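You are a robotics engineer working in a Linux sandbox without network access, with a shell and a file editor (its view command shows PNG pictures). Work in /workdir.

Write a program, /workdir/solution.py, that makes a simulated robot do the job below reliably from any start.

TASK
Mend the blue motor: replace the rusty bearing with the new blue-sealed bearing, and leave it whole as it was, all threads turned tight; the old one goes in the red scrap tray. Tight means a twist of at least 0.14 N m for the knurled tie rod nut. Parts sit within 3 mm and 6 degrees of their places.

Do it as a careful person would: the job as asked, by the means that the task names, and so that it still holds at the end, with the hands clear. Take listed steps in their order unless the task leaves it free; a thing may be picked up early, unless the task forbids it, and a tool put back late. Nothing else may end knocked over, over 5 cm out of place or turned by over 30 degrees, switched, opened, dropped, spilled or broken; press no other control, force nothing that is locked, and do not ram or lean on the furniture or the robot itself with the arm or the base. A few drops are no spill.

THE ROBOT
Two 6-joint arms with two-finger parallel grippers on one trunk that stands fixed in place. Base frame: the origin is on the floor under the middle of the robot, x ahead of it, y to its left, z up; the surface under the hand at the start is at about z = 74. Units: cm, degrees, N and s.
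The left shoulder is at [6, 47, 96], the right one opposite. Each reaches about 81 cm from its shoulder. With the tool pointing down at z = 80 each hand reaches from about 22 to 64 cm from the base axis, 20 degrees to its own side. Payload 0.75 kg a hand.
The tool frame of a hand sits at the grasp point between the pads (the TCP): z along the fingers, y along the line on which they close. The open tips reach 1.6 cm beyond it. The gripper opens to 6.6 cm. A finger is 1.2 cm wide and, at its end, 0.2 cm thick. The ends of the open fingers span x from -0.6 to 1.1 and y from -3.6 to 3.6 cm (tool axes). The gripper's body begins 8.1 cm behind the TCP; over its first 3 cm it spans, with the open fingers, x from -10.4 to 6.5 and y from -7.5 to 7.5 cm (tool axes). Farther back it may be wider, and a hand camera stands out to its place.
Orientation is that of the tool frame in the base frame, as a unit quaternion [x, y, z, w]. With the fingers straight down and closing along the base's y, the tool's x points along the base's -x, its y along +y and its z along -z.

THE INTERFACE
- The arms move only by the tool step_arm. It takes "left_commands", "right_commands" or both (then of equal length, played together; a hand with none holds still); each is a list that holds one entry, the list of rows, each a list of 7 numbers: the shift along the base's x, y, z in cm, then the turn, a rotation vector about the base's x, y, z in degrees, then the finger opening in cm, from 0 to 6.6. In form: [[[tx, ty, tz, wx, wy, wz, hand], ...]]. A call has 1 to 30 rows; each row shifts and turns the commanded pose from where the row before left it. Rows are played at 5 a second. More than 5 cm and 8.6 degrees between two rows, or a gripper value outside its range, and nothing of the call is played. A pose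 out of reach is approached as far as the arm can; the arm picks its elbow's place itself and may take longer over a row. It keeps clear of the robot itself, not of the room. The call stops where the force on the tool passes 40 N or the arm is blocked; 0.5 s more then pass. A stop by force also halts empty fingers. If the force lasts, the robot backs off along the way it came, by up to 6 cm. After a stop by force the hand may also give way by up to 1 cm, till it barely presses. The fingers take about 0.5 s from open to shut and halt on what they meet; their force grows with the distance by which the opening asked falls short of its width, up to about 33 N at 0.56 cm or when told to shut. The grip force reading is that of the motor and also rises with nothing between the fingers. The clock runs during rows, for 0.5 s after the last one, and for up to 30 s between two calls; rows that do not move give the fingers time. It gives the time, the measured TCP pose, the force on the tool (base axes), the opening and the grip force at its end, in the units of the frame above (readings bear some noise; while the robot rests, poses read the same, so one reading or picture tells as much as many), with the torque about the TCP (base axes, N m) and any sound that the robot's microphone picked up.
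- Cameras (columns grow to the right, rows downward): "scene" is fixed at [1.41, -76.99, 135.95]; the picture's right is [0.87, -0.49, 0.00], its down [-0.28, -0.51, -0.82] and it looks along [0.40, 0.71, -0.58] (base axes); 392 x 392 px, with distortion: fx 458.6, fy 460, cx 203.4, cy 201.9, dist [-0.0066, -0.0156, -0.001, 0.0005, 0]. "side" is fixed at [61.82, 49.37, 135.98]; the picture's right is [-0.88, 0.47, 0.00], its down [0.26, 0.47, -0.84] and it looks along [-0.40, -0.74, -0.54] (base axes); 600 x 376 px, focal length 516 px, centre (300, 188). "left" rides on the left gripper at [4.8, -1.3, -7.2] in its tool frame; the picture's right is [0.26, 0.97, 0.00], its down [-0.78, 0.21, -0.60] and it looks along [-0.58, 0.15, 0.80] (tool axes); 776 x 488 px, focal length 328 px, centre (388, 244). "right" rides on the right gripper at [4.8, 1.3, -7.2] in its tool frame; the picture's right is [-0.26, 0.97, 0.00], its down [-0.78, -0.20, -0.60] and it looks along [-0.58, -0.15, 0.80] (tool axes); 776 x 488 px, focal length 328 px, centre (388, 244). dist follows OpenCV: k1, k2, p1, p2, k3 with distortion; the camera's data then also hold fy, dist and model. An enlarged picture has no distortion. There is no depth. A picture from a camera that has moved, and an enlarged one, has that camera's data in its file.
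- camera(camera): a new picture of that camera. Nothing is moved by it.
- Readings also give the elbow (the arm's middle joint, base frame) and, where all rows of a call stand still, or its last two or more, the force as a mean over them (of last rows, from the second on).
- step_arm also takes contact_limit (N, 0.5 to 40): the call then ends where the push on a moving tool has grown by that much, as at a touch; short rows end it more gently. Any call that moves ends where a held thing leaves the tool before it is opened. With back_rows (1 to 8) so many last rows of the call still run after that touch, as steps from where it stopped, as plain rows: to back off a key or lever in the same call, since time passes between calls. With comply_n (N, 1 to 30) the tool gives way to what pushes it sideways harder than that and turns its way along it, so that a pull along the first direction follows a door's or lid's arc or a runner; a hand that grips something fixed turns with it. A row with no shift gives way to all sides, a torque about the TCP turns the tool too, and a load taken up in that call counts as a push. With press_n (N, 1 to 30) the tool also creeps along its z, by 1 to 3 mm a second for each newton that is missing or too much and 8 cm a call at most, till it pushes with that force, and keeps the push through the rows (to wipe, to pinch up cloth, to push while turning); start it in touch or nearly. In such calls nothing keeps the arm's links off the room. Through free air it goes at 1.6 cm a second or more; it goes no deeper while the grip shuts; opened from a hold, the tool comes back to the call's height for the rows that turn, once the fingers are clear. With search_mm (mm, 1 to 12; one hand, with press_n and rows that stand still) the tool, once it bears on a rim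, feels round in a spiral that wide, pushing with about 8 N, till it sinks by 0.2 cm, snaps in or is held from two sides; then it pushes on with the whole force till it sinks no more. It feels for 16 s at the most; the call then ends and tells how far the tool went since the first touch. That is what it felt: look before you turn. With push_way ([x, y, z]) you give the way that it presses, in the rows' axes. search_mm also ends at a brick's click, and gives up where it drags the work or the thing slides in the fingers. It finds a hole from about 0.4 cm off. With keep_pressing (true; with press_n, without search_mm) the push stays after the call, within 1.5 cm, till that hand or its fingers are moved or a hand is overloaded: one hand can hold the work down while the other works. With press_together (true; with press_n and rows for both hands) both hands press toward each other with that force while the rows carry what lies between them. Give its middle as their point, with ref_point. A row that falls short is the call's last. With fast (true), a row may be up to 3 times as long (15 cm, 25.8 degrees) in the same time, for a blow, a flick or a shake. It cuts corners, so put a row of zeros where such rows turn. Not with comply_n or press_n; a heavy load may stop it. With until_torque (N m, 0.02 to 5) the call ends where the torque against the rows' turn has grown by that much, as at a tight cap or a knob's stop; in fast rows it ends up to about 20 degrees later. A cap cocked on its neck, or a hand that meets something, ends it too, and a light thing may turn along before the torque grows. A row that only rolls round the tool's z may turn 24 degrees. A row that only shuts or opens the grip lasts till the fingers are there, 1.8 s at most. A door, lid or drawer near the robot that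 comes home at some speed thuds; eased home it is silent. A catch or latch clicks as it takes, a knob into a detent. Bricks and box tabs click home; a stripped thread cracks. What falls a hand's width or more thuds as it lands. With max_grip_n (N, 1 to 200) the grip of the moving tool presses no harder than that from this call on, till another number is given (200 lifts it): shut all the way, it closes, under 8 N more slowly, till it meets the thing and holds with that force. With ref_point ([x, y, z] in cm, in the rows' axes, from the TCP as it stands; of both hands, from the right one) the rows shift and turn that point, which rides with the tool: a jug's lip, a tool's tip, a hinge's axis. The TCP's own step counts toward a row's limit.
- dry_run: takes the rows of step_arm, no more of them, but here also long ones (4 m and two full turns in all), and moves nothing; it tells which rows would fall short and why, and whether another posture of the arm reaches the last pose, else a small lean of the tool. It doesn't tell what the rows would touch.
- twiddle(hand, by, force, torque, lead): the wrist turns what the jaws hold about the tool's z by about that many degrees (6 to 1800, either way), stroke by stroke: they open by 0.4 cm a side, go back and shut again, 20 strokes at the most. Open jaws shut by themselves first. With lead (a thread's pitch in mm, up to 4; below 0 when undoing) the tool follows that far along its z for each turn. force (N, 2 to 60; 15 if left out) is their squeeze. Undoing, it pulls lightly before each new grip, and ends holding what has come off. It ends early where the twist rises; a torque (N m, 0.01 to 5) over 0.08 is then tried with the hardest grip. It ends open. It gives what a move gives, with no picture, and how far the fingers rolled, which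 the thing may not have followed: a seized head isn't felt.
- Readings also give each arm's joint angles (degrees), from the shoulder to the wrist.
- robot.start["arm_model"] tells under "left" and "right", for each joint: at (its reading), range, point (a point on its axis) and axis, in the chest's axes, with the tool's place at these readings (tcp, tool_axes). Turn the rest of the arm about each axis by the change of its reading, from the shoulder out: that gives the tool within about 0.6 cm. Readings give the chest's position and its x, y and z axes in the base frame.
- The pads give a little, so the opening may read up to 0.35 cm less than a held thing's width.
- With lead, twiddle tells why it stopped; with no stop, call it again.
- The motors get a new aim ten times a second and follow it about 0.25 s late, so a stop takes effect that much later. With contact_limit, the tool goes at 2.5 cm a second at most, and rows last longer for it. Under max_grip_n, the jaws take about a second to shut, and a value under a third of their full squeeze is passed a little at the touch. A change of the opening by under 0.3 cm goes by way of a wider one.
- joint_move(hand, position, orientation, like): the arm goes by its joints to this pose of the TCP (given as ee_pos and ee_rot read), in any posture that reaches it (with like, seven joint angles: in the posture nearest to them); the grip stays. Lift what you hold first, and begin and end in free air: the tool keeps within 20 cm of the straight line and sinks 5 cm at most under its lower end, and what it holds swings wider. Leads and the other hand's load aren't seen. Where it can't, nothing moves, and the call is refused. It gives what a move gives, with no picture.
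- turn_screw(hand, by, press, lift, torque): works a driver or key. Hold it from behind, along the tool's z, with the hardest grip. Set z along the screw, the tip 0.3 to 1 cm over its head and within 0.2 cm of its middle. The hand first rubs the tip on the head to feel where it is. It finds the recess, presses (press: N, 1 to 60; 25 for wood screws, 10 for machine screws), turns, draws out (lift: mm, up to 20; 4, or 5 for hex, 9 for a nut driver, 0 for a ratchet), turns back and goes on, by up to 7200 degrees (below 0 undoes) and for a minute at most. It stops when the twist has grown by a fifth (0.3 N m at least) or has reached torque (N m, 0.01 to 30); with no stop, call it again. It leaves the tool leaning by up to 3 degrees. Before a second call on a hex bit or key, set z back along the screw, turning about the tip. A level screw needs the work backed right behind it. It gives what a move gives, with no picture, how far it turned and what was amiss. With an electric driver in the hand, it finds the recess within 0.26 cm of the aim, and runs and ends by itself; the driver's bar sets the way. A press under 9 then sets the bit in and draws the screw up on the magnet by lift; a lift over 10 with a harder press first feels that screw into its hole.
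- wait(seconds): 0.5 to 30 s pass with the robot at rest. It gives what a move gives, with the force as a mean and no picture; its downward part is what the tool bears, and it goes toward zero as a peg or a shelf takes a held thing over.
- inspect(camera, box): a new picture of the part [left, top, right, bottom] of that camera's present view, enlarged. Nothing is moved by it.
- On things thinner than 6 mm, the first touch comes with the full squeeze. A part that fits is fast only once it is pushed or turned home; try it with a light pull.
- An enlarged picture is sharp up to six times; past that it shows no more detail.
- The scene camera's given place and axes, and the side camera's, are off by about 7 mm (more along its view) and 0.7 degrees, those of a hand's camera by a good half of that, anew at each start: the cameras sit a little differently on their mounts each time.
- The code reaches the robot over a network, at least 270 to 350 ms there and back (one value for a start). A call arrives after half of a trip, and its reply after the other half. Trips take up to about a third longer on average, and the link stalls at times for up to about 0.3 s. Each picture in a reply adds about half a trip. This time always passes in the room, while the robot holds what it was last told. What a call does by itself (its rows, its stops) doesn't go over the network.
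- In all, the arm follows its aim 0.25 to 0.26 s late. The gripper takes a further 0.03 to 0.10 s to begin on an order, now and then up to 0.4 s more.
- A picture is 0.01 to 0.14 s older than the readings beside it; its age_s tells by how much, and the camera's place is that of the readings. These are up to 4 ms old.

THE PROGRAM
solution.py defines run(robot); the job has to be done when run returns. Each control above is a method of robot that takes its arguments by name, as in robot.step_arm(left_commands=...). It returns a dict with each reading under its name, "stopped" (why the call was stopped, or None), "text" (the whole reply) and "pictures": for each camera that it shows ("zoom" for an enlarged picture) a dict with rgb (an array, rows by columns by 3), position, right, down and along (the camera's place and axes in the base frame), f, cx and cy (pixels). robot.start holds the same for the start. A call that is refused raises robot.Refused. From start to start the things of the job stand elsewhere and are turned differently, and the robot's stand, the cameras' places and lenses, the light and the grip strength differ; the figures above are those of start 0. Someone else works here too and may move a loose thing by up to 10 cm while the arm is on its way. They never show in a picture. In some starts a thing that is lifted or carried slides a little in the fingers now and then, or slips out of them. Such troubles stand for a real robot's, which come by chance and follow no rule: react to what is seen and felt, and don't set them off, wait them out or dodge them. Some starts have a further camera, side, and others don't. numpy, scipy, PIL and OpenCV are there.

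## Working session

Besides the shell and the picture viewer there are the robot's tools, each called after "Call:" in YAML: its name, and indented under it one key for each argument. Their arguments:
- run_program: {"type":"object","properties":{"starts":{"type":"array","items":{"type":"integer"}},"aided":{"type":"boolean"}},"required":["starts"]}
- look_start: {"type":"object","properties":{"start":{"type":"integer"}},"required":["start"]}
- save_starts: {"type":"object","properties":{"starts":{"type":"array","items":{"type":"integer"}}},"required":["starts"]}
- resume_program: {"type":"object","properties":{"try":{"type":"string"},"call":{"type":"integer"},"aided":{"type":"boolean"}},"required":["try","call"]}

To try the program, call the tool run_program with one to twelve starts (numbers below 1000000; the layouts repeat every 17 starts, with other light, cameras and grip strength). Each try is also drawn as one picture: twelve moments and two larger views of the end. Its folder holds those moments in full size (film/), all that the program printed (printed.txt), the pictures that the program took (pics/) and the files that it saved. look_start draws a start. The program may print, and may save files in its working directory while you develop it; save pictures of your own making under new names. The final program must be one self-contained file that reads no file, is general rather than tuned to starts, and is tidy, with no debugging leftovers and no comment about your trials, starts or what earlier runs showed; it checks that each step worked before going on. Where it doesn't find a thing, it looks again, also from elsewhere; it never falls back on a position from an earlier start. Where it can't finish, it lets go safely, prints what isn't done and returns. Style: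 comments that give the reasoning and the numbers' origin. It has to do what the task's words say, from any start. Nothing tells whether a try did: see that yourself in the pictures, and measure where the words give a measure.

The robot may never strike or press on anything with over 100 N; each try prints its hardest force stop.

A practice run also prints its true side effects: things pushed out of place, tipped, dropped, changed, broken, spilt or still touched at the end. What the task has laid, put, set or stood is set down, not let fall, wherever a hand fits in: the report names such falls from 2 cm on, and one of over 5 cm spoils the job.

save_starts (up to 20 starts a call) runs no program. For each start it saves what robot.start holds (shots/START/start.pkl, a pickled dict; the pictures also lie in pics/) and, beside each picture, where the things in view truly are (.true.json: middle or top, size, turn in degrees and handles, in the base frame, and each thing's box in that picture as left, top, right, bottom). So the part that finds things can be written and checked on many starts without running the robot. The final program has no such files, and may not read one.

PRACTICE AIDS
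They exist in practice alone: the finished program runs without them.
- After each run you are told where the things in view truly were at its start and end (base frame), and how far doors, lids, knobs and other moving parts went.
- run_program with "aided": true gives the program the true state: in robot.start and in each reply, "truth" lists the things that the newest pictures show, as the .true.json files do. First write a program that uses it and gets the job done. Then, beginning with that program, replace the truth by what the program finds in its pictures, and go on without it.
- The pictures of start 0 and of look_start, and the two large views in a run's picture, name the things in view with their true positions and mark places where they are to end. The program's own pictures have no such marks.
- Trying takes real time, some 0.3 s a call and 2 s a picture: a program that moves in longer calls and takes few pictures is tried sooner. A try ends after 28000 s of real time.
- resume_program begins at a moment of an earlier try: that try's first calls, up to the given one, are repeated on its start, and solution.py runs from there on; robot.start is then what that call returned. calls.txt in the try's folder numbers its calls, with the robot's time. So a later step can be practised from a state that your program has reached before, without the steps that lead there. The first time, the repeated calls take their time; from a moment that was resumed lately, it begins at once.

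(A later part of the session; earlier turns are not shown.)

```bash
cd /workdir && cat src/b_arm.py src/c_view.py
```

```text
# ==================== The arms

JOINTS = [0, 1, 3, 4, 5, 6]   # the third of the seven readings is no joint of this arm
STRAIGHTEST_ELBOW = 6.0       # its range ends at 2; nearer to that, a small shift of the tool needs a wide swing

# How the soft joints trail their aims, one value a joint from the shoulder out, fitted to the difference between
# commanded and read poses. A joint's lever is how far the tool rises, in m, for each radian of it.
SAG = np.array([0.0, 2.4, 1.3, 0.0, 4.0, 0.0])                        # degrees for each m of lever
FRICTION = np.array([0.14, 0.10, 0.38, 0.12, 0.10, 0.15])             # degrees, against the way of the move
FRICTION_BY_LEVER = np.array([0.0, 1.45, 0.0, 0.0, 0.0, 0.0])         # the shoulder's friction grows with its load
GIVE = np.degrees(1.0 / np.array([65.0, 400.0, 300.0, 15.0, 55.0, 15.0]))   # from the stiffness in N m a radian
WORTH_MOVING = np.array([0.05, 0.06, 0.08, 0.15, 0.12, 0.25])         # a smaller step moves the tool by under 1 mm
LEARNING = np.array([0.3, 0.6, 0.6, 0.3, 0.3, 0.2])                   # share of a miss added to the next lead


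class Chain:
    """Kinematics of one arm, from the robot's own arm model."""

    def __init__(self, start, side):
        model = start["arm_model"][side]
        chest = np.array(start["chest position"], float)
        self.home = np.array(model["at"], float)[JOINTS]
        self.points = np.array(model["point"], float)[JOINTS] + chest
        axes = np.array(model["axis"], float)[JOINTS]
        self.axes = axes / np.linalg.norm(axes, axis=1)[:, None]
        self.tcp = np.array(model["tcp"], float) + chest
        self.tool = Rotation.from_matrix(np.array(model["tool_axes"], float).T).as_matrix()
        self.shoulder = self.points[1]

    def forward(self, q):
        """Place, orientation and Jacobian (cm and degrees per degree) of the tool."""
        rot, shift, axes, points = np.eye(3), np.zeros(3), [], []
        for axis, point, angle in zip(self.axes, self.points, q - self.home):
            axes.append(rot @ axis)
            points.append(rot @ point + shift)
            step = turn(axis * angle)
            shift = shift + rot @ (point - step @ point)
            rot = rot @ step
        place, axes = rot @ self.tcp + shift, np.array(axes)
        levers = np.cross(axes, place - np.array(points)).T
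        return place, rot @ self.tool, np.vstack([np.radians(levers), axes.T])

    def inverse(self, place, rot, q):
        """The joint angles near q that give this pose; steps of at most 12 degrees keep to q's posture."""
        q = np.array(q, float)
        for _ in range(40):
            now, now_rot, jacobian = self.forward(q)
            miss = np.r_[place - now, turn_vector(rot @ now_rot.T)]
            if np.abs(miss).max() < 1e-3:
                break
            step = np.linalg.solve(jacobian.T @ jacobian + 1e-5 * np.eye(6), jacobian.T @ miss)
            q += step * min(1.0, 12.0 / np.abs(step).max())
            q[2] = max(q[2], STRAIGHTEST_ELBOW)
        return q


class Arm:
    """One arm: moves that make up for the sag and the friction of its joints."""

    def __init__(self, robot, side):
        self.robot, self.side = robot, side
        self.chain = Chain(robot.start, side)
        self.lag = {-1: np.zeros(6), 1: np.zeros(6)}   # what the joints trail beyond the model, going either way
        self.aim = None      # the robot's commanded pose, which its rows start from; None where it isn't known
        self.opening = 6.6   # as commanded; the reading is width
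        self.clicks = 0      # how often a catch was heard to take
        self.read(robot.start)

    def read(self, reply):
        def value(name):
            return np.array(reply[f"{self.side}_{name}"], float)
        self.place = value("ee_pos")
        self.rot = Rotation.from_quat(value("ee_rot")).as_matrix()
        self.joints = value("joint angles")
        self.q = self.chain.inverse(self.place, self.rot, self.joints[JOINTS])
        self.width = float(value("gripper_width"))
        self.force = value("mean force" if f"{self.side}_mean force" in reply else "force")
        self.torque = value("ft_torque")
        self.stopped = reply.get("stopped")
        if self.stopped or any(name.startswith(f"{self.side} hand out of reach") for name in reply):
            self.aim = None
        self.clicks += any(sound in str(reply.get("heard")) for sound in ("click", "snap"))

    def jump(self, place, rot, **options):
        """Go by the joints. This also sets the robot's commanded pose outright."""
        self.aim = (np.round(place, 2), rot)
        self.read(self.robot.joint_move(hand=self.side, position=self.aim[0].tolist(),
                                        orientation=Rotation.from_matrix(rot).as_quat().tolist(), **options))

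    def anchor(self):
        """After a stop the commanded pose isn't known: command the one that holds the arm where it is."""
        try:
            self.jump(*self.aim_for(self.q), like=self.joints.tolist())
        except self.robot.Refused:
            self.aim = None
        return self.aim or self.aim_for(self.q)

    def play(self, poses, **options):
        """Command these (place, orientation, opening) in turn. False if the robot stopped."""
        rows, aims = [], [self.aim or self.anchor()]
        for place, rot, opening in poses:
            shift, spin = place - aims[-1][0], turn_vector(rot @ aims[-1][1].T)
            pure_roll = norm(shift) < 0.01 and norm(np.cross(spin, rot[:, 2])) < 0.05
            # A row may be 5 cm and 8.6 degrees long, or 24 degrees of pure roll; a call has up to 30 rows.
            parts = int(max(1, np.ceil(norm(shift) / 4.8), np.ceil(norm(spin) / (23.95 if pure_roll else 8.4))))
            for left in range(parts, 0, -1):
                # The robot takes rows in hundredths; left unrounded, its commanded pose drifts off ours.
                old_place, old_rot = aims[-1]
                row = np.round(np.r_[place - old_place, turn_vector(rot @ old_rot.T)] / left, 2)
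                rows.append([*row.tolist(), round(opening, 2)])
                aims.append((old_place + row[:3], turn(row[3:]) @ old_rot))
        self.aim = aims[-1]
        for first in range(0, len(rows), 30):
            batch = rows[first:first + 30]
            self.read(self.robot.step_arm(**{f"{self.side}_commands": [batch]}, **options))
            self.opening = batch[-1][6]
            if self.stopped:
                return False
        return True

    def lead(self, q, way, push=None):
        """How far the joints' aims must lie beyond q to get there, moving that way, and to push with that force."""
        levers = np.degrees(self.chain.forward(q)[2][:3]) / 100.0
        friction = FRICTION + FRICTION_BY_LEVER * np.abs(levers[2])
        learnt = (self.lag[1] * (1 + way) + self.lag[-1] * (1 - way)) / 2
        lead = SAG * levers[2] + friction * way + learnt
        return lead if push is None else lead + GIVE * (levers.T @ push)

    def aim_for(self, q, way=np.zeros(6), push=None):
        """The pose to command for the joints to come to rest at q."""
        return self.chain.forward(q + self.lead(q, way, push))[:2]

    def glide(self, place, rot=None, pace=2.5, push=None, opening=None, rest=1, learn=False, **options):
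        """One straight move, of at most pace cm a row. It ends in short rows, so that no joint overshoots."""
        place = np.array(place, float)
        rot = self.rot if rot is None else rot
        opening = self.opening if opening is None else opening
        origin, origin_rot, origin_q = self.place, self.rot, self.q
        spin = turn_vector(rot @ origin_rot.T)
        count = int(max(1, np.ceil(norm(place - origin) / pace), np.ceil(norm(spin) / 7.5)))
        shares = np.cumsum([0.5] + [1.0] * (count - 1) + [0.3, 0.2] if count > 1 else [0.6, 0.4]) / count
        shares /= shares[-1]
        poses, q, passed, way = [], origin_q, origin_q, np.zeros(6)
        for share in shares:
            q = self.chain.inverse(origin + share * (place - origin), turn(share * spin) @ origin_rot, q)
            moving = np.abs(q - passed) > WORTH_MOVING
            way, passed = np.where(moving, np.sign(q - passed), way), np.where(moving, q, passed)
            poses.append((*self.aim_for(q, way, push), opening))
        done = self.play(poses + poses[-1:] * rest, **options)
        # The model leaves some tenths of a degree. A miss of over 1 cm is no matter of friction and teaches nothing.
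        if done and learn and self.aim and norm(place - self.place) < 1.0:
            for sign in (-1, 1):
                self.lag[sign] = np.clip(self.lag[sign] + LEARNING * (q - self.q) * (way == sign), -0.6, 0.6)
        return done

    def move(self, place, rot, within=None, **options):
        """A move through free air, corrected until the tool lies within so many cm of the place."""
        far_off = 0
        for _ in range(5 if within else 1):
            if not self.glide(place, rot, learn=bool(within), **options):
                raise Trouble(f"the {self.side} arm was stopped: {self.stopped}")
            miss = norm((self.place - place) * [1.0, 1.0, 0.6])   # the height matters least for a grasp
            if not within or miss < within and norm(turn_vector(rot @ self.rot.T)) < 0.8:
                return
            if miss > 1.0:   # the robot has cut the move short, to keep clear of itself, or the arm leans on something
                self.aim, far_off = None, far_off + 1
            if far_off > 1:
                raise Trouble(f"the {self.side} arm stays {miss:.1f} cm off its aim")

    def grip(self, opening, rows=3, roll=0.0, pace=23.9, push=None, squeeze=200.0):
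        """Open or shut the fingers where the hand stands, over so many rows (they take 0.5 s), then roll."""
        pose = self.aim_for(self.q, push=push)
        self.spin(roll, pace, pose, [(*pose, self.opening)] + [(*pose, opening)] * rows, max_grip_n=squeeze)

    def spin(self, roll, pace=23.9, pose=None, before=(), **options):
        """Roll anticlockwise (seen from above) about the commanded tool axis, so that only the last joint moves."""
        place, rot = pose or self.aim or self.anchor()
        opening, count = before[-1][2] if before else self.opening, int(np.ceil(abs(roll) / pace))
        poses = [(place, turn(-rot[:, 2] * roll * k / count) @ rot, opening) for k in range(1, count + 1)]
        if not self.play([*before, *poses], **options):
            raise Trouble(f"the {self.side} arm was stopped: {self.stopped}")
# ==================== Frames and pictures

class Pose:
    """A frame: for a part, the middle of its foot with z along its axis. The quality is that of its measurement."""

    def __init__(self, place, rot=np.eye(3), quality=1.0):
        self.place, self.rot, self.quality = np.array(place, float), rot, quality

    def at(self, points):
        return np.asarray(points, float) @ self.rot.T + self.place

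    def __matmul__(self, inner):
        return Pose(self.at(inner.place), self.rot @ inner.rot, inner.quality)

    def inverse(self):
        return Pose(-self.place @ self.rot, self.rot.T)

    def shifted(self, shift):
        return Pose(self.place + shift, self.rot, self.quality)

    def spun(self, angle):
        return Pose(self.place, self.rot @ turn(UP * angle), self.quality)

    def spun_toward(self, other, period):
        """This frame, turned about its axis by whole periods (freely for none) to come nearest to another."""
        between = self.rot.T @ other.rot
        angle = heading([between[0, 0] + between[1, 1], between[1, 0] - between[0, 1]])
        return self.spun(angle - wrap(angle, period) if period else angle)

    def tilt(self):
        return float(np.degrees(np.arccos(np.clip(self.rot[2, 2], -1.0, 1.0))))

    def levelling(self):
        """The least turn that stands this frame upright."""
        axis = np.cross(self.rot[:, 2], UP)
        return turn(axis / max(norm(axis), 1e-9) * self.tilt())

    def upright(self):
        return Pose(self.place, self.levelling() @ self.rot, self.quality)


def camera_pose(picture):
    axes = np.array([picture["right"], picture["down"], picture["along"]], float)
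    return Pose(picture["position"], Rotation.from_matrix(axes.T).as_matrix())


class View:
    """A picture with its camera. The fixed cameras' distortion is about a pixel and is left out."""

    def __init__(self, picture, camera=None):
        camera = camera or camera_pose(picture)
        self.rgb = np.asarray(picture["rgb"], np.float32)
        self.place, self.axes = camera.place, camera.rot.T
        self.f, self.centre = float(picture["f"]), np.array([picture["cx"], picture["cy"]], float)
        self.open = np.ones(self.rgb.shape[:2], np.float32)   # 0 where the picture is left out
        self.blurs = {}

    def project(self, points):
        """Pixels of these points; those behind the camera come to lie far outside the picture."""
        local = (points - self.place) @ self.axes.T
        return self.centre + self.f * local[..., :2] / np.maximum(local[..., 2:], 0.5)

    def blurred(self, sigma):
        if sigma not in self.blurs:
            self.blurs[sigma] = cv2.GaussianBlur(self.rgb, (0, 0), sigma)
        return self.blurs[sigma]

    def cover(self, corners):
        """Leave out what a convex body hides."""
        hull = cv2.convexHull(self.project(corners).astype(np.int32))
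        cv2.fillConvexPoly(self.open, hull, 0.0)

    def shows(self, pixels):
        return sample(self.open, pixels, 0.0) > 0.99

    def tone(self, weights):
        """A mix of the colours' logarithms: its steps don't depend on brightness or colour cast."""
        if "log" not in self.blurs:
            self.blurs["log"] = np.log(self.blurred(0.8) + 12.0)   # 12 keeps the grain of dark pixels small
        return np.where(self.open > 0, self.blurs["log"] @ np.asarray(weights, np.float32), np.float32("nan"))


def sample(image, pixels, outside=None):
    """Values of an image between its pixels."""
    # OpenCV counts from a pixel's middle, and its maps must be under 32767 a side: hence rows of 512.
    flat = pixels.reshape(-1, 2) - 0.5
    padded = np.zeros((-(-len(flat) // 512) * 512, 2), np.float32)
    padded[:len(flat)] = np.clip(flat, -9.0, 2000.0)
    border = cv2.BORDER_REPLICATE if outside is None else cv2.BORDER_CONSTANT
    values = cv2.remap(image, padded.reshape(-1, 512, 2), None, cv2.INTER_LINEAR,
                       borderMode=border, borderValue=outside or 0.0)
    return values.reshape(len(padded), -1)[:len(flat)].reshape(pixels.shape[:-1] + image.shape[2:])


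def grid(middle, reaches, step):
    """Points round a middle, as far as the reaches along x, y and z."""
    counts = np.ceil(np.asarray(reaches) / step)
    axes = [np.arange(-count, count + 1) for count in counts]
    return middle + np.stack(np.meshgrid(*axes, indexing="ij"), -1).reshape(-1, 3) * step


def scan(views, weights, inner, outer, places):
    """For each place, how clearly the tone drops from an outline's inner points to its outer ones."""
    score = np.zeros(len(places))
    for view in views:
        tone = view.tone(weights)
        for pair in zip(inner, outer):
            high, low = (sample(tone, view.project(places + point), np.nan) for point in pair)
            step = np.nan_to_num(high - low)
            # Clipped, so that a whole outline beats a few very strong edges; the small term only breaks ties.
            score += np.clip(step, -1.0, 1.0) + 0.05 * np.clip(step, 0.0, 2.0)
    return score / len(inner)


def find_edges(image, pixels, normals, contrasts, reach):
    """Offset and strength of the best edge along each normal: a peak of the slope, the nearer the better."""
    steps = np.arange(-reach - 1.5, reach + 1.51, 0.5)
    profile = sample(image, pixels[:, None] + normals[:, None] * steps[:, None])
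    slope, steps = profile[:, 2:] - profile[:, :-2], steps[1:-1]
    strength = np.where(contrasts.any(1)[:, None], np.einsum("nsc,nc->ns", slope, contrasts),
                        np.linalg.norm(slope, axis=2))
    peaks = (strength[:, 1:-1] >= strength[:, :-2]) & (strength[:, 1:-1] >= strength[:, 2:])
    best = np.argmax(strength[:, 1:-1] * peaks * np.exp(-0.5 * (steps[1:-1] / (0.7 * reach)) ** 2), axis=1)
    rows = np.arange(len(best))
    before, peak, after = (strength[rows, best + k] for k in range(3))
    # The top of the parabola through three samples, which lie half a pixel apart.
    fine = np.clip(0.25 * (before - after) / np.minimum(before - 2 * peak + after, -1e-6), -0.5, 0.5)
    return steps[best + 1] + fine, peak * peaks[rows, best]
```

```bash
cd /workdir && cat src/d_fit.py src/e_shapes.py
```

```text
# ==================== Fitting models of edges

# A model is an array with one row for each point of its edges: the point, the edge's direction there, the outward
# direction (3 numbers each), the change of colour going outward (3) and the side from which it is seen (1).
ANY = np.zeros(3)                       # a change of any kind
BRIGHT = np.ones(3) / 3 ** 0.5
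BLUE = np.array([-0.6, 0.0, 0.8])
YELLOW = np.array([0.55, 0.25, -0.8])
NEAR, FAR, BOTH = 1, -1, 0              # the half of a ring that faces the camera, the other half, or all of it
CLEAR_EDGE = 5.0                        # grey levels a pixel; several times what the grain leaves after blurring


def circle(radius, height, count):
    """Points round the z axis."""
    angles = (np.arange(count) + 0.25) * 2 * np.pi / count
    return np.c_[radius * np.cos(angles), radius * np.sin(angles), np.full(count, float(height))]


def ring(radius, height, contrast=ANY, half=BOTH, count=48, middle=(0.0, 0.0)):
    """A level circular edge; contrast is the change of colour across it, going outward."""
    out = circle(1.0, 0.0, count)
    return np.c_[out * radius + [*middle, height], np.cross(UP, out), out, np.tile([*contrast, half], (count, 1))]


def line(start, end, out, contrast=ANY, count=6):
    """A straight edge; contrast is the change of colour across it, going the way of out."""
    start, end = np.array(start, float), np.array(end, float)
    rest = np.r_[(end - start) / norm(end - start), out, contrast, BOTH]
    return np.c_[np.linspace(start, end, count), np.tile(rest, (count, 1))]


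def spokes(inner, outer, width, height, contrast, angles, count=6):
    """Both edges of the tops of radial bars."""
    edges = np.vstack([line([inner, side * width / 2, height], [outer, side * width / 2, height], [0, side, 0],
                            contrast, count) for side in (-1, 1)])
    return np.vstack([np.c_[(edges[:, :9].reshape(-1, 3) @ turn(UP * angle).T).reshape(-1, 9), edges[:, 9:]]
                      for angle in angles])


def hidden(points, eye, solids):
    """Which points lie behind one of the upright cylinders (radius, foot, top) on the part's axis."""
    behind = np.zeros(len(points), bool)
    way = eye - points
    for radius, foot, top in solids:
        ends = np.sort((np.array([foot + 0.02, top - 0.02]) - points[:, 2:]) / way[:, 2:], axis=1).clip(0.0, 1.0)
        nearest = -np.sum(points[:, :2] * way[:, :2], axis=1) / np.sum(way[:, :2] ** 2, axis=1)
        nearest = points[:, :2] + way[:, :2] * nearest.clip(ends[:, 0], ends[:, 1])[:, None]
        behind |= (ends[:, 1] > ends[:, 0]) & (np.linalg.norm(nearest, axis=1) < radius)
    return behind


def edges_in_view(view, edges, solids, pose):
    """The edge points that the picture should show: place, pixel, normal in the picture, contrast."""
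    points = pose.at(edges[:, :3])
    pixels = view.project(points)
    along = view.project(points + 0.01 * edges[:, 3:6] @ pose.rot.T) - pixels
    out = view.project(points + 0.01 * edges[:, 6:9] @ pose.rot.T) - pixels
    normals = along[:, ::-1] * [1.0, -1.0] / np.maximum(np.linalg.norm(along, axis=1), 1e-9)[:, None]
    normals *= np.sign(np.sum(normals * out, axis=1))[:, None]
    eye = pose.inverse().at(view.place)
    facing = np.sum((eye - edges[:, :3]) * edges[:, 6:9], axis=1) * edges[:, 12] >= 0
    seen = facing & view.shows(pixels) & ~hidden(edges[:, :3], eye, solids)
    return points[seen], pixels[seen], normals[seen], edges[seen, 9:12]


def fit_edges(view, edges, solids, guess, tilt_doubt, yaw_doubt=5.0, first_reach=0.25, grain=0.012):
    """Pull a model's edges onto the picture's. The quality is the share of them that met one.

    The guess counts as a measurement too, good to 1 cm and to the doubts in degrees. Edges are sought within
    first_reach cm, then ever nearer; grain is how far, in cm, a true edge may lie off the model's.
    """
    pose = Pose(guess.place, guess.rot, 0.0)
    scale = view.f / max((pose.at(edges[:, :3].mean(axis=0)) - view.place) @ view.axes[2], 3.0)
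    noise = max(0.5, grain * scale)
    image = view.blurred(round(float(np.clip(noise, 0.8, 3.0)), 1))
    doubts = np.array([1.0, 1.0, 1.0, tilt_doubt, tilt_doubt, yaw_doubt])
    for reach in np.geomspace(first_reach, 0.04 + 2 * grain, 7):
        points, pixels, normals, contrasts = edges_in_view(view, edges, solids, pose)
        if len(points) < 20:
            return Pose(pose.place, pose.rot, 0.0)
        offsets, strengths = find_edges(image, pixels, normals, contrasts, max(2.0, reach * scale))
        strengths *= max(1.0, min(noise, 3.0))   # the blur has flattened the slopes by as much
        depths = (points - view.place) @ view.axes[2]
        sideways = np.sum(normals * (pixels - view.centre), axis=1) / view.f
        slopes = np.c_[normals, -sideways] @ view.axes * (view.f / depths)[:, None]
        jacobian = np.c_[slopes, np.radians(np.cross(points - pose.place, slopes))]
        drift = np.r_[pose.place - guess.place, turn_vector(pose.rot @ guess.rot.T)]
        step = np.zeros(6)
        # Least squares in which points far off the fit lose their weight, since they belong to other edges.
        # Neighbours share their errors, so all the points together count as 30 measurements.
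        for width in np.geomspace(max(noise, 0.4 * reach * scale), max(noise, 0.12 * reach * scale), 5):
            weights = np.clip(strengths / CLEAR_EDGE, 0.0, 1.0) / (1 + ((offsets - jacobian @ step) / width) ** 2) ** 2
            weights *= 30.0 / len(points) / noise ** 2
            step = np.linalg.solve(jacobian.T @ (jacobian * weights[:, None]) + np.diag(doubts ** -2),
                                   jacobian.T @ (weights * offsets) - drift / doubts ** 2)
        met = (np.abs(offsets - jacobian @ step) < 1.6 * noise) & (strengths > 0.4 * CLEAR_EDGE)
        # A model of which under three tenths are in view is marked down: a few points fit anywhere.
        pose = Pose(pose.place + step[:3], turn(step[3:]) @ pose.rot, met.sum() / max(len(met), 0.3 * len(edges)))
    return pose


def best_spin(view, marks, solids, pose, angles):
    """The turn about its own axis that lays a part's marks on the picture's edges."""
    reach = max(1.0, 0.06 * view.f / norm(pose.place - view.place))

    def clearness(angle):
        _, pixels, normals, contrasts = edges_in_view(view, marks, solids, pose.spun(angle))
        if not len(pixels):
            return 0.0
        return np.clip(find_edges(view.blurred(0.8), pixels, normals, contrasts, reach)[1], 0.0, 2 * CLEAR_EDGE).sum()
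    return pose.spun(max(angles, key=clearness))


def finger_edges(width):
    """The outline of both fingers as the hand's camera sees it, in the tool frame.

    The tips' corners and the slopes of the edges that run up from them are measured in the hand cameras' pictures.
    """
    edges = []
    for side in (-1, 1):
        pad = side * (width / 2 + 0.01)
        near, far, back = np.array([[0.837, pad, 1.6], [-0.109, pad, 1.6], [0.837, pad + side * 0.223, 1.6]])
        up_pad, up_back = np.array([[-0.338, side * 0.088, -1.0], [0.209, side * 0.415, -1.0]])
        edges += [line(0.85 * near + 0.15 * far, 0.15 * near + 0.85 * far, [0, -side * 0.7, 0.7], BRIGHT, 8),
                  line(far + 0.1 * up_pad, far + 2.5 * up_pad, [-0.7, -side * 0.7, 0], BRIGHT, 14),
                  line(back + 0.1 * up_back, back + 1.6 * up_back, [0.7, side * 0.7, 0], BRIGHT, 12)]
    return np.vstack(edges)


def finger_corners(width, side):
    """Corners of a convex body that covers one finger in the picture, in the tool frame."""
    corners = [(0.9, -0.03, 1.66), (-0.17, -0.03, 1.66), (0.9, 0.28, 1.66), (-0.17, 0.28, 1.66),
               (1.9, 0.3, -3.0), (-1.75, 0.3, -3.0), (1.9, 2.3, -3.0), (-1.75, 2.3, -3.0),
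               (2.0, 5.5, -5.5), (-4.0, 5.5, -5.5), (-3.6, 0.45, -6.5)]
    return np.array([(x, side * (width / 2 + y), z) for x, y, z in corners])


def find_camera(picture, stated, width):
    """Where the hand's camera truly sits in the tool frame, from the fingers in its picture.

    Its stated place is off by about 4 mm, twice the play of most parts; 1.2 cm and more each way are searched.
    """
    view, edges = View(picture, stated), finger_edges(width)
    # The fingers are nearly black. Clipped like this, only the step from them to anything lighter is left.
    view.rgb = np.clip(view.rgb.max(axis=2, keepdims=True), 35.0, 90.0).repeat(3, axis=2)
    places = grid(np.zeros(3), [1.5, 1.2, 1.8], 0.1)
    across = 0.15 * edges[:, 6:9]
    score = scan([view], -BRIGHT, edges[:, :3] - across, edges[:, :3] + across, places)
    fingers = fit_edges(view, edges, [], Pose(places[np.argmax(score)]), 0.2, 0.2, 0.15)
    camera = fingers.inverse() @ stated
    return Pose(camera.place, camera.rot, fingers.quality)
# ==================== The things of the job

@dataclass(eq=False)
class Shape:
    """What a kind of thing looks like and how it is held. Heights count from its foot."""

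    name: str
    radius: float
    height: float
    tone: tuple                  # weights of the colours' logarithms that make it stand out by 1 or more
    outline: tuple               # pairs of points, just inside and just outside
    spins: tuple = (0.0,)        # turns at which the outline is tried
    rim: np.ndarray = None       # the edges that are fitted first
    details: np.ndarray = None   # the other round edges
    marks: np.ndarray = None     # the edges that show its turn
    period: float = 0.0          # the marks repeat after so many degrees
    solids: tuple = ()           # what hides edges
    grain: float = 0.012         # how rough its edges are
    body: tuple = ()             # cylinders (radius, foot, top) that give its edges whichever way round it lies
    holes: tuple = ()            # rings (radius, height) in their ends
    width: float = 0.0           # the opening read when it is held
    tip: float = 0.0             # height of the fingertips over its foot when it is held
    bite: float = 0.33           # the tool's x on its axis: the middle of the pads
    entry: float = 0.0           # height over its seat at which its foot meets the motor
    play: float = 0.2            # how far off its seat's axis it may come and still enter
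    clicks: bool = False         # it snaps onto its seat
    levels: float = 0.0          # doubt of the tilt that a fit gives; 0 where it is too small to level by

    def middle(self, pose):
        return pose.at(UP * self.height / 2)

    def rise(self, tilt):
        """How much higher its middle lies at this tilt than when it stands on an end."""
        return UP * (self.radius - self.height / 2) * (UPSET < tilt < 180.0 - UPSET)

    def stray(self):
        """How far a fallen part may lie from where it was put, or from where its outline was spotted."""
        return max(2.0, 0.7 * self.radius)

    def lowest(self, pose):
        return min(pose.at(circle(radius, end, 24))[:, 2].min() for radius, *ends in self.body for end in ends)

    def grasp(self, yaw, lean):
        """The tool in the part's frame. It leans only about the closing line, so the pads lie flat."""
        # The pads bite 1.1 cm beyond the TCP; the tips end at 1.6 cm, between x = -0.11 and 0.84.
        rot = leaning(yaw, lean)
        bite = rot @ [self.bite, 0.0, 1.1]
        lowest = min(rot[2] @ [x, 0.0, 1.6] for x in (-0.11, 0.84))
        return Pose([-bite[0], -bite[1], self.tip - lowest], rot)


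# Quality of a fit. Half of the edges are enough for a part where it is expected; clutter can give that much
# too, so a part that was lost has to do better.
SEEN, SURE = 0.5, 0.63
UPSET = 55.0   # tilted further than this, a part has fallen over, and no hand takes it from above as usual


def round_outline(*rings, count=16):
    """Pairs of points on rings, each ring given as (radius on the thing, radius off it, height)."""
    return tuple(np.vstack([circle(ring_[k], ring_[2], count) for ring_ in rings]) for k in (0, 1))


def straight_outline(corners, margin, count):
    """Pairs of points along the sides between these corners, which run anticlockwise round a flat face."""
    corners, pairs = np.array(corners, float), []
    normal = np.cross(corners[1] - corners[0], corners[2] - corners[1])
    for start, end in zip(corners, corners[1:]):
        out = np.cross(end - start, normal)
        points = start + np.linspace(0.15, 0.85, count)[:, None] * (end - start)
        pairs.append([points - margin * out / norm(out), points + margin * out / norm(out)])
    return tuple(np.concatenate(pairs, axis=1))


# Blue, with a grille of rings and twelve bars. Too wide for the gripper, so it is held by the knob in its middle.
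COWL = Shape(
    "cowl", 6.15, 7.8, (-1.7, 0.0, 1.7), round_outline((5.5, 6.7, 6.4)),
    rim=ring(6.0, 6.46, -BLUE, FAR),
    details=np.vstack([ring(4.96, 6.24, BLUE, NEAR)]
                      + [ring(radius - 0.116, 6.5, BLUE, NEAR, 36) for radius in (2.32, 3.015, 3.71, 4.405)]
                      + [ring(radius + 0.116, 6.5, -BLUE, FAR, 36) for radius in (2.32, 3.015, 3.71, 4.405)]),
    marks=spokes(2.67, 4.06, 0.26, 6.5, -BLUE, range(0, 360, 30), 3), period=30.0, solids=((1.65, 6.3, 7.8),),
    body=((6.1, 0.0, 6.35), (1.65, 6.35, 7.7)), holes=((5.9, 0.0), (5.05, 6.46)),
    width=3.28, tip=6.65, entry=6.0, clicks=True, levels=0.4)
# Cream, with eight blades. It is held by its hub, above the blades.
FAN = Shape(
    "fan", 4.8, 2.7, (3.0, 3.0, -6.0), round_outline((4.2, 5.4, 0.3)),
    rim=np.vstack([ring(4.77, 0.33, -YELLOW, FAR), ring(4.77, 0.12, -YELLOW, NEAR)]),
    details=np.vstack([ring(1.185, 2.65, ANY, FAR, 24), ring(1.2, 2.65, -BRIGHT, NEAR, 24)]),
    marks=spokes(2.3, 4.4, 0.19, 1.4, -BRIGHT, range(0, 360, 45)), period=45.0, solids=((1.15, 0.0, 2.6),),
    body=((4.77, 0.1, 0.3), (1.2, 0.3, 2.65)), holes=((0.52, 0.1),),
    width=2.23, tip=1.55, entry=2.1, clicks=True, levels=0.5)
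# Brass: a knurled head on a narrower hub. Its axis is kept near the tool's, about which the wrist rolls.
NUT = Shape(
    "nut", 1.1, 2.05, (-2.5, 5.0, -2.5), round_outline((0.7, 1.5, 1.9), count=12),
    rim=np.vstack([ring(1.075, 1.96, -YELLOW, FAR, 71), ring(1.075, 0.96, -YELLOW, NEAR, 71)]),
    details=np.vstack([ring(0.317, 2.0, ANY, BOTH, 36), ring(1.045, 2.0, ANY, NEAR, 71)]), grain=0.025,
    body=((0.63, 0.0, 1.0), (1.07, 1.0, 2.0)), holes=((0.317, 0.0), (0.317, 2.0)),
    width=2.07, tip=0.75, bite=0.1, entry=1.35, play=0.12)
# Light metal, with six ribs and a hole for each tie rod. It is held by the boss over the bearing.
SHIELD = Shape(
    "end shield", 5.6, 2.0, (2.0, 2.0, 2.0), round_outline((5.2, 6.0, 0.55), (1.3, 0.4, 1.9)),
    rim=np.vstack([ring(5.62, 0.58, ANY, FAR), ring(5.62, 0.0, ANY, NEAR)]),
    details=np.vstack([ring(2.088, 1.93, ANY, FAR), ring(2.0, 1.93, ANY, NEAR), ring(0.767, 1.93, BRIGHT, NEAR, 24)]),
    marks=np.vstack([spokes(2.5, 4.8, 0.345, 0.65, BRIGHT, (50, 90, 130, 230, 270, 310))]
                    + [ring(0.333, 0.58, BRIGHT, count=12, middle=(x, 0.0)) for x in (-4.5, 4.5)]),
    period=180.0, solids=((1.95, 0.0, 1.85),),
    body=((5.62, 0.0, 0.58), (2.05, 0.58, 1.93)), holes=((1.62, 0.0),),
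    width=4.12, tip=0.85, entry=5.0, levels=0.4)
# The bearings are told apart by their seals: rust red against blue. They are held by the outer ring.
OLD_BEARING = Shape(
    "rusty bearing", 1.6, 1.0, (3.0, -3.0, 0.0), round_outline((1.15, 2.1, 0.9), (1.15, 0.2, 0.9), count=12),
    rim=np.vstack([ring(1.6, 0.93, ANY, FAR), ring(1.6, 0.0, ANY, NEAR)]),
    details=np.vstack([ring(1.4, 0.9, BRIGHT), ring(0.837, 0.9, -BRIGHT), ring(0.603, 0.9, ANY, NEAR)]),
    width=3.04, tip=0.2, entry=4.6, levels=1.0)
NEW_BEARING = Shape(
    "new bearing", 1.6, 1.0, (-1.25, -1.25, 2.5), round_outline((1.1, 1.8, 0.9), (1.1, 0.4, 0.9), count=12),
    rim=np.vstack([ring(1.372, 0.88, -BLUE), ring(0.85, 0.88, BLUE)]),
    details=np.vstack([ring(1.6, 0.93, ANY, FAR), ring(1.6, 0.0, ANY, NEAR), ring(0.6, 0.88, ANY, NEAR)]),
    width=3.04, tip=0.2, entry=4.6, levels=0.8)
BEARINGS = (OLD_BEARING, NEW_BEARING)
# The ring of copper windings in the open motor; its frame is that of the bearing on the shaft.
STATOR = Shape(
    "open motor", 4.5, 0.1, (3.0, -3.0, 0.0), round_outline((3.5, 4.8, -0.6), (3.0, 1.85, -0.8)),
    rim=ring(4.23, -0.5, BRIGHT, count=72), details=ring(2.17, -0.7, -BRIGHT), solids=((0.55, -0.4, 4.2),))
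# These three are only found by their outlines: the red tray of 12 by 10 cm, the whole motor, and the face of the
# leaflet that stands aslant behind it, which the hands must keep off.
TRAY = Shape(
    "scrap tray", 7.8, 3.0, (1.3, -1.3, 0.0),
    straight_outline([(6, 5, 3), (-6, 5, 3), (-6, -5, 3), (6, -5, 3), (6, 5, 3)], 0.9, 4), tuple(range(0, 180, 12)))
MOTOR = Shape("motor", 9.5, 17.4, (-1.7, 0.0, 1.7),
              round_outline((4.5, 8.0, 16.0), (4.5, 8.0, 11.0), (4.5, 8.5, 5.0), count=12))
LEAFLET = Shape(
    "leaflet", 23.0, 26.5, (3.2, 1.5, -2.2),
    straight_outline([(5.5, 21, 26.5), (-9.4, 21, 0), (-9.4, -21, 0), (5.5, -21, 26.5)], 1.8, 8),
    tuple(range(-36, 37, 4)))


def spot(views, shape, places):
    """The place and turn at which a shape's outline stands out most."""
    best = Pose(places[0], quality=0.0)
    for spin in shape.spins:
        rot = turn(UP * spin)
        score = scan(views, shape.tone, shape.outline[0] @ rot.T, shape.outline[1] @ rot.T, places)
        if score.max() > best.quality:
            best = Pose(places[np.argmax(score)], rot, float(score.max()))
    return best


def scan_step(shape):
    """A third of the width of a shape's outline: with places this close, one of them has the edge within it."""
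    return norm(shape.outline[0][0] - shape.outline[1][0]) / 3


def fit_shape(view, shape, guess, tilt_doubt, spin_doubt, solids=()):
    """A part's pose from a rough one: first by its rim, then by all its edges."""
    solids = shape.solids + tuple(solids)
    rough = fit_edges(view, shape.rim, solids, guess, tilt_doubt, 0.1, 1.5 * scan_step(shape), 2 * shape.grain)
    edges = np.vstack([shape.rim, shape.details])
    pose = fit_edges(view, edges, solids, Pose(rough.place, guess.rot if tilt_doubt < 1 else rough.rot),
                     tilt_doubt, 0.1, 0.25, shape.grain)
    reach = min(spin_doubt, shape.period / 2)
    # No round for a part without marks; two where the turn is sought widely, as the first also betters the place.
    for _ in range(int(np.ceil(reach / 50.0))):
        pose = best_spin(view, shape.marks, solids, pose, np.arange(-reach, reach, 1.0))
        pose = fit_edges(view, np.vstack([edges, shape.marks]), solids, pose, tilt_doubt, 3.0, 0.15, shape.grain)
    return pose


def best_fit(poses):
    """The best of these fits; they are made in turn till one is clearly right."""
    best = Pose(np.zeros(3), quality=-1.0)
    for pose in poses:
        best = max(best, pose, key=lambda each: each.quality)
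        if best.quality > SURE:
            break
    return best


NUT_TILTS = (0.0, 66.0, 90.0, 180.0)      # a nut rests on its hub, on both rims, on its knurl or on its head
LEANING_TILTS = (0.0, 15.0, 32.0, 50.0)   # a part that leans on something; a fit bridges these gaps
UPSET_TILTS = (90.0, 125.0, 160.0, 180.0)   # a wide part on its side, leaning, on knob and rim, or on its knob


def body_edges(view, shape, pose):
    """The edges that this picture shows of a part that lies any way round, and which of them form its outline."""
    eye, edges = pose.inverse().at(view.place), []
    for radius, foot, top in shape.body:
        for height, way in ((foot, -1.0), (top, 1.0)):
            if not any(wider > radius and height in ends for wider, *ends in shape.body):   # an inner corner is faint
                edges.append(ring(radius, height, count=int(48 * radius / shape.radius)))
                edges[-1][:, 8] = way * (way * (eye[2] - height) < 0)   # where the end faces away, so does outward
        for side in (-1, 1) if top - foot > 0.5 else ():   # the two lines along which the view grazes the cylinder
            out = turn(UP * (heading(eye) + side * np.degrees(np.arccos(min(1.0, radius / norm(eye[:2]))))))[:, 0]
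            count = max(2, int(9 * (top - foot) / shape.radius))
            edges.append(line(radius * out + UP * (foot + 0.1), radius * out + UP * (top - 0.1), out, count=count))
    edges = np.vstack(edges + [ring(*hole, count=20) for hole in shape.holes])
    edges = edges[~hidden(edges[:, :3], eye, [(radius - 0.04, foot, top) for radius, foot, top in shape.body])]
    # Just beside the outline, the line of sight passes the part. Only there is the change of colour known.
    outline = ~hidden(2 * (edges[:, :3] + 0.05 * edges[:, 6:9]) - eye, eye, shape.body)
    edges[outline, 9:12] = shape.rim[0, 9:12]
    return edges, outline


def body_outline(view, shape, pose):
    """Pairs of points either side of the outline."""
    edges, outline = body_edges(view, shape, pose)
    middle = UP * shape.height / 2
    points = edges[outline][::4, :3] - middle
    return [middle + points * (1.0 + side * 1.1 * scan_step(shape) / shape.radius) for side in (-1, 1)]


def fit_tilted(view, shape, pose, tilt_doubt):
    """A part's pose from a rough one, where it need not be upright."""
    if shape is not NUT and pose.tilt() < UPSET:
        return fit_shape(view, shape, fit_shape(view, shape, pose, tilt_doubt, 0.0), tilt_doubt / 2, 180.0)
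    # The outline comes first: from afar, the edges within it would be taken for one another.
    for reach in np.geomspace(max(0.4, shape.radius / 5), 0.25, 3):
        edges, outline = body_edges(view, shape, pose)
        pose = fit_edges(view, edges[outline], (), pose, tilt_doubt, 12.0, reach, 0.025)
    grain = max(0.025, shape.radius / 150)   # cylinders are only a rough model of the larger parts
    return fit_edges(view, body_edges(view, shape, pose)[0], (), pose, tilt_doubt, 12.0, 0.15, grain)


def fit_fallen(view, shape, middles, tilts, tilt_doubt):
    """The pose of a part that may have fallen over; stood up, its middle would be near one of these places."""
    guesses = []
    for tilt in tilts:
        tries = []
        for way in np.arange(0.0, 360.0, 20.0) if tilt % 180 else [0.0]:
            rot = turn(turn(UP * way) @ [0.0, tilt, 0.0])
            feet = middles + shape.rise(tilt) - rot[:, 2] * shape.height / 2
            by_body = shape is NUT or tilt > UPSET
            inner, outer = body_outline(view, shape, Pose(feet.mean(axis=0), rot)) if by_body else shape.outline
            score = scan([view], shape.tone, inner @ rot.T, outer @ rot.T, feet)
            tries.append(Pose(feet[np.argmax(score)], rot, score.max()))
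        guesses += sorted(tries, key=lambda pose: -pose.quality)[:5]
    fits = [fit_tilted(view, shape, guess, tilt_doubt) for guess in guesses]
    # A wrong tilt can fit well at a wrong depth, so a middle off the expected heights counts against it.
    best = max(fits, key=lambda fit: fit.quality
               - 0.2 * np.abs(middles + shape.rise(fit.tilt()) - shape.middle(fit))[:, 2].min())
    # On its head, a nut shows all the edges of an upright one and fits about as well as that. An upright one lacks
    # the hub's edges, a third of them. So between these two, the one on its head is given a lead.
    on_end = [fit for fit in fits if abs(fit.rot[2, 2]) > 0.95]
    if shape is NUT and best in on_end:
        return max(on_end, key=lambda fit: fit.quality + 0.1 * (fit.tilt() > 90.0))
    return best
```

```bash
cd /workdir && cat src/f_hand.py src/g_bench.py; cat dev/build.py
```

```text
# ==================== The hands

WRIST, ARM_LENGTH = 19.97, 60.59   # TCP to wrist, and shoulder to wrist with the arm stretched, from the arm model
# Shoulder to wrist: 1 cm over the folded arm's length; with room left for corrections; just short of stretched.
LEAST_REACH, EASY_REACH, FULL_REACH = 27.5, 58.8, 60.2
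PAD = np.array([0.33, 0.0, 1.1])   # the middle of the pads in the tool frame, measured with the fingers' outline
# Points on the gripper's body, on its camera and on the wrist behind them.
BODY = np.array([(x, y, -8.1) for x in np.linspace(-10.4, 6.5, 6) for y in np.linspace(-7.5, 7.5, 6)]
                + [(x, y, -6.3) for x in (3.5, 6.5) for y in (-3.5, 0.0, 3.5)]
                + [(x, y, z) for x in (-8.0, 0.0, 6.0) for y in (-6.0, 0.0, 6.0) for z in (-13.0, -19.0)])


def finger_points(opening):
    """Points on the outside of the fingers, in the tool frame; they widen as in finger_edges."""
    return np.array([(x, side * (opening / 2 + 0.25 + 0.415 * back), 1.6 - back) for side in (-1, 1)
                     for back in (0.0, 1.5, 3.0, 5.0, 7.0) for x in (-0.2 - 0.34 * back, 0.9 + 0.21 * back)])


class Hand(Arm):
    """An arm with its camera. Its poses are levelled: the slant of its readings is taken out."""

    def __init__(self, robot, side):
        super().__init__(robot, side)
        # (place, slant, doubt). Till a part has been measured, the tool may lean 2 to 6 degrees from its reading.
        self.levellings = [(self.place, np.zeros(3), 4.0)]
        self.first_picture = robot.start["pictures"][side]
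        self.stated_camera = self.tool.inverse() @ camera_pose(self.first_picture)
        self.camera = find_camera(self.first_picture, self.stated_camera, self.width)
        self.resting = False
        self.part = self.grasp = None   # what it holds, and the tool's pose in that part's frame

    @property
    def tool(self):
        return Pose(self.place, self.slant(self.place)[0] @ self.rot)

    def slant(self, place):
        """The turn from the read tool to the true one at a place, and its doubt, from the nearest levellings."""
        # The slant comes from the joints, so it turns with the arm, and it changes by about a degree in 15 cm.
        places, slants, doubts = map(np.array, zip(*self.levellings))
        doubts = np.hypot(doubts, np.linalg.norm(places - place, axis=1) / 15.0)
        return turn(turn(UP * self.azimuth(place)) @ np.average(slants, 0, doubts ** -4)), doubts.min()

    def holds(self, part):
        """Whether the fingers are shut on this part."""
        least, most = part.widths()
        return self.opening == 0.0 and least < self.width < most

    def azimuth(self, place):
        """The direction in which the arm points to reach a place."""
        return heading(place - self.chain.shoulder)

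    def distance(self, place):
        return norm((place - self.chain.shoulder)[:2])

    def upright(self, place, roll=0.0):
        """The tool pointing down at a place; with no roll, its camera is on the shoulder's side."""
        return Pose(place, turn(UP * (self.azimuth(place) + roll)) @ DOWN)

    def roll(self, tool):
        """How far the wrist is rolled with the tool in this pose."""
        return self.wrist_angles(tool)[1]

    def stretch(self, tool):
        """The distance from shoulder to wrist with the tool in this pose."""
        return norm(tool.place - WRIST * self.slant(tool.place)[0].T @ tool.rot[:, 2] - self.chain.shoulder)

    def wrist_angles(self, tool):
        """How far the wrist bends down from the forearm, in the arm's plane, and how far it rolls."""
        wrist = tool.place - WRIST * tool.rot[:, 2] - self.chain.shoulder
        dip = np.arccos(min(1.0, norm(wrist) / ARM_LENGTH)) - np.arcsin(wrist[2] / norm(wrist))
        rot = (turn(UP * heading(wrist)) @ turn([0.0, np.degrees(dip), 0.0])).T @ tool.rot
        hinge = np.cross([1.0, 0.0, 0.0], rot[:, 2]) @ rot
        return heading([rot[0, 2], -rot[2, 2]]), heading([hinge[1], -hinge[0]])

    def go(self, tool, **options):
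        """Move to a pose; at the end of its reach the tool leans outward about its tips as far as it must."""
        self.resting = False
        tips = tool.at([0.0, 0.0, 1.6])
        lean = turn(turn(UP * self.azimuth(tips)) @ [0.0, -0.25, 0.0])
        for _ in range(160):   # up to 40 degrees
            if self.stretch(tool) <= FULL_REACH:
                break
            tool = Pose(tips + lean @ (tool.place - tips), lean @ tool.rot)
        else:
            raise Trouble(f"the {self.side} arm doesn't reach there")
        self.move(tool.place, self.slant(tool.place)[0].T @ tool.rot, **options)
        if self.part and not self.holds(self.part):
            raise Trouble(f"the {self.part.shape.name} has left the fingers")

    def view(self, points=None):
        """A new picture, enlarged round these points, without what the fingers hide."""
        camera = self.tool @ self.camera
        size = np.array(np.shape(self.first_picture["rgb"])[1::-1])
        share = 1.0
        if points is not None:
            pixels = View(self.first_picture, camera).project(points).clip(0.0, size)
            share = max(1 / 6, *(np.ptp(pixels, axis=0) / size))   # a picture is sharp up to six times enlarged
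        if share > 0.9:
            picture = self.robot.camera(camera=self.side)["pictures"][self.side]
        else:
            corner = np.clip((pixels.min(axis=0) + pixels.max(axis=0) - share * size) / 2, 0.0, (1 - share) * size)
            box = [int(v) for v in (*corner, *(corner + share * size))]
            picture = self.robot.inspect(camera=self.side, box=box)["pictures"]["zoom"]
        view = View(picture, camera)
        for side in (-1, 1):
            view.cover(self.tool.at(finger_corners(self.width, side)))
        return view

    def level(self, pose, doubt):
        """Learn the slant from how an upright part seems to lean. Gives the part's upright pose."""
        before = self.tool
        if doubt:
            slant = turn_vector(pose.levelling() @ before.rot @ self.rot.T)
            self.levellings.append((self.place, turn(-UP * self.azimuth(self.place)) @ slant, doubt))
        return (self.tool @ before.inverse() @ pose).upright()
# ==================== What is where

TABLE = 74.0
# The robot's own platform reaches to this x and z, as far as its dry runs keep the hands off it.
PLATFORM_EDGE, PLATFORM_TOP = 19.0, 83.0
# The motor without its cowl, as (radius, height): foot, housing with terminal box, housing, tie rods, shaft.
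MOTOR_BODIES = ((10.0, 0.8), (9.3, 8.5), (6.6, 10.0), (4.8, 12.0), (1.5, 15.0))
SHAFT_TOP = 15.0
ASKEW = 7.0   # more than the readings' slant: a part that seems to lean this much does lean


class Part:
    """A loose thing and what is known about it."""

    def __init__(self, shape, pose=None, on_motor=False):
        self.shape, self.pose, self.on_motor = shape, pose, on_motor
        self.seat = None       # its pose on the motor
        self.hand = None       # the hand that measured that pose, and so must put it back
        self.last = None       # where it was before it got lost
        self.fallen = False    # it may lie any way round
        self.pinched = False   # it has fallen over, and is taken by its thin edge
        self.undone = 0.0      # of a nut: degrees from tight
        self.free = False      # of a nut: it should be off its thread
        self.started = False   # of a nut: it is being screwed on

    def seated(self):
        """Whether it stands on its shaft or rod, not just anywhere on the motor."""
        return self.on_motor and self.pose.tilt() < ASKEW and (
            not self.seat or norm((self.pose.place - self.seat.place)[:2]) < 1.0)

    def widths(self):
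        """The least and the most that the opening reads when it is held. A pinch may take in a blade or a rib."""
        return (0.1, 1.5) if self.pinched else (self.shape.width - 0.3, self.shape.width + 0.3)

    def opening(self):
        """0.6 cm of room on either side: three times the error of an aimed move."""
        return self.widths()[1] + 0.9

    def hull(self, margin=0.0, pose=None):
        """Corners of a prism round it."""
        radius = self.shape.radius + margin
        return (pose or self.pose).at(np.vstack([circle(radius, 0.0, 12), circle(radius, self.shape.height, 12)]))


class Bench:
    """What stands on the table, and where there is room."""

    def __init__(self):
        self.motor = self.leaflet = None
        self.tray, self.new = Part(TRAY), Part(NEW_BEARING)
        self.parts = [self.tray, self.new]
        self.views = []   # overviews of the table before any part is set on it

    def bodies(self, without=(), motor=True):
        """Upright cylinders (foot, radius, top) round all but the leaflet; without the motor, its nuts still count."""
        bodies = []
        for part in self.parts:
            if part.pose and part not in without and (motor or not part.on_motor or part.shape is NUT):
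                middle, hull = part.shape.middle(part.pose), part.hull()
                bodies.append((np.r_[middle[:2], hull[:, 2].min()],
                               np.linalg.norm((hull - middle)[:, :2], axis=1).max(), hull[:, 2].max()))
        if motor:
            bodies += [(self.motor.place, radius, self.motor.place[2] + top) for radius, top in MOTOR_BODIES]
        return bodies

    def gap(self, points, bodies):
        """How far these points keep from the bodies, the robot's platform, the tray's walls and the leaflet."""
        gaps = [np.maximum(np.linalg.norm((points - foot)[:, :2], axis=1) - radius, points[:, 2] - top)
                for foot, radius, top in bodies]
        # The robot keeps itself off its platform, so an overlap there does no harm and counts for little.
        platform = np.maximum(points[:, 0] - PLATFORM_EDGE, points[:, 2] - PLATFORM_TOP)
        gaps.append(np.maximum(platform, platform / 4))
        if self.tray.pose:
            x, y, z = np.abs(self.tray.pose.inverse().at(points)).T
            gaps.append(np.maximum(np.abs(np.maximum(x - 6.0, y - 5.0)) - 0.8, z - TRAY.height))
        if self.leaflet:   # its face leans back by 29 degrees from a foot 10 cm before its middle
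            x, y, z = self.leaflet.inverse().at(points).T
            gaps.append(np.maximum(0.49 * z - 0.87 * (x + 10.0), np.abs(y) - 23.0))
        return float(np.min(gaps))

    def clear_height(self, start, end, hanging, radius, without):
        """How high the TCP must be between two places, with a load that hangs so far under it."""
        # All with 1.5 cm to spare. What stands beside the way, within 14 cm, concerns only the gripper's body,
        # which begins over 5 cm above the TCP.
        height, way = TABLE + hanging + 1.5, (end - start)[:2]
        for foot, body_radius, top in self.bodies(without):
            share = np.clip((foot - start)[:2] @ way / max(way @ way, 1e-6), 0.0, 1.0)
            gap = norm((foot - start)[:2] - share * way) - body_radius
            if gap < max(14.0, radius + 1.5):
                height = max(height, top + 1.5 + (hanging if gap < radius + 1.5 else -5.0))
        return height

    def mask(self, view, part):
        """Leave out of a picture the known things that hide the table or may be taken for this part."""
        view = copy(view)
        view.open = view.open.copy()
        for foot, radius, top in self.bodies([part]):
            # A nut may lie close to, or on, a flat part; the terminal box fills little of its cylinder.
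            low = top < foot[2] + (4.0 if part.shape is NUT and radius > 3.0 else 0.9)
            if not low and radius != MOTOR_BODIES[1][0]:
                view.cover(foot + np.vstack([circle(radius + 0.3, 0.0, 12), circle(radius + 0.3, top - foot[2], 12)]))
        if self.leaflet:
            view.cover(self.leaflet.at([(x, y, z) for y in (-23, 23) for x, z in ((-8.3, 3), (10, 0), (5, 28))]))
        return view

    def bare(self, place, radius):
        """Whether the overviews showed nothing but table round this place."""
        points = place + np.vstack([circle(ring_, 0.0, int(5 * ring_)) for ring_ in np.arange(0.7, radius, 1.0)])
        bare = np.zeros(len(points), bool)
        for view in self.views:
            image, around = view.blurred(0.8), view.project(grid(self.motor.place, [24, 24, 0], 3.0))
            table = np.median(sample(image, around)[view.shows(around)], axis=0)
            pixels = view.project(points)
            ratio = np.log((sample(image, pixels) + 12.0) / (table + 12.0))
            # Bare table has the colour of most of the picture, though shade may darken it by a third.
            bare |= view.shows(pixels) & (np.ptp(ratio, axis=1) < 0.12) & (np.abs(ratio.mean(axis=1)) < 0.45)
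        return bare.mean() > 0.97
import glob,sys,ast
code='\n\n'.join(open(f).read().rstrip('\n')+'\n' for f in sorted(glob.glob('/workdir/src/[a-z]_*.py')))
if 'clean' not in sys.argv: code+="\n\nexec(compile(open('/workdir/dev/hook.py').read(),'hook','exec'))\n"
ast.parse(code);open('/workdir/solution.py','w').write(code);print(len(code.split('\n')),'lines')
```

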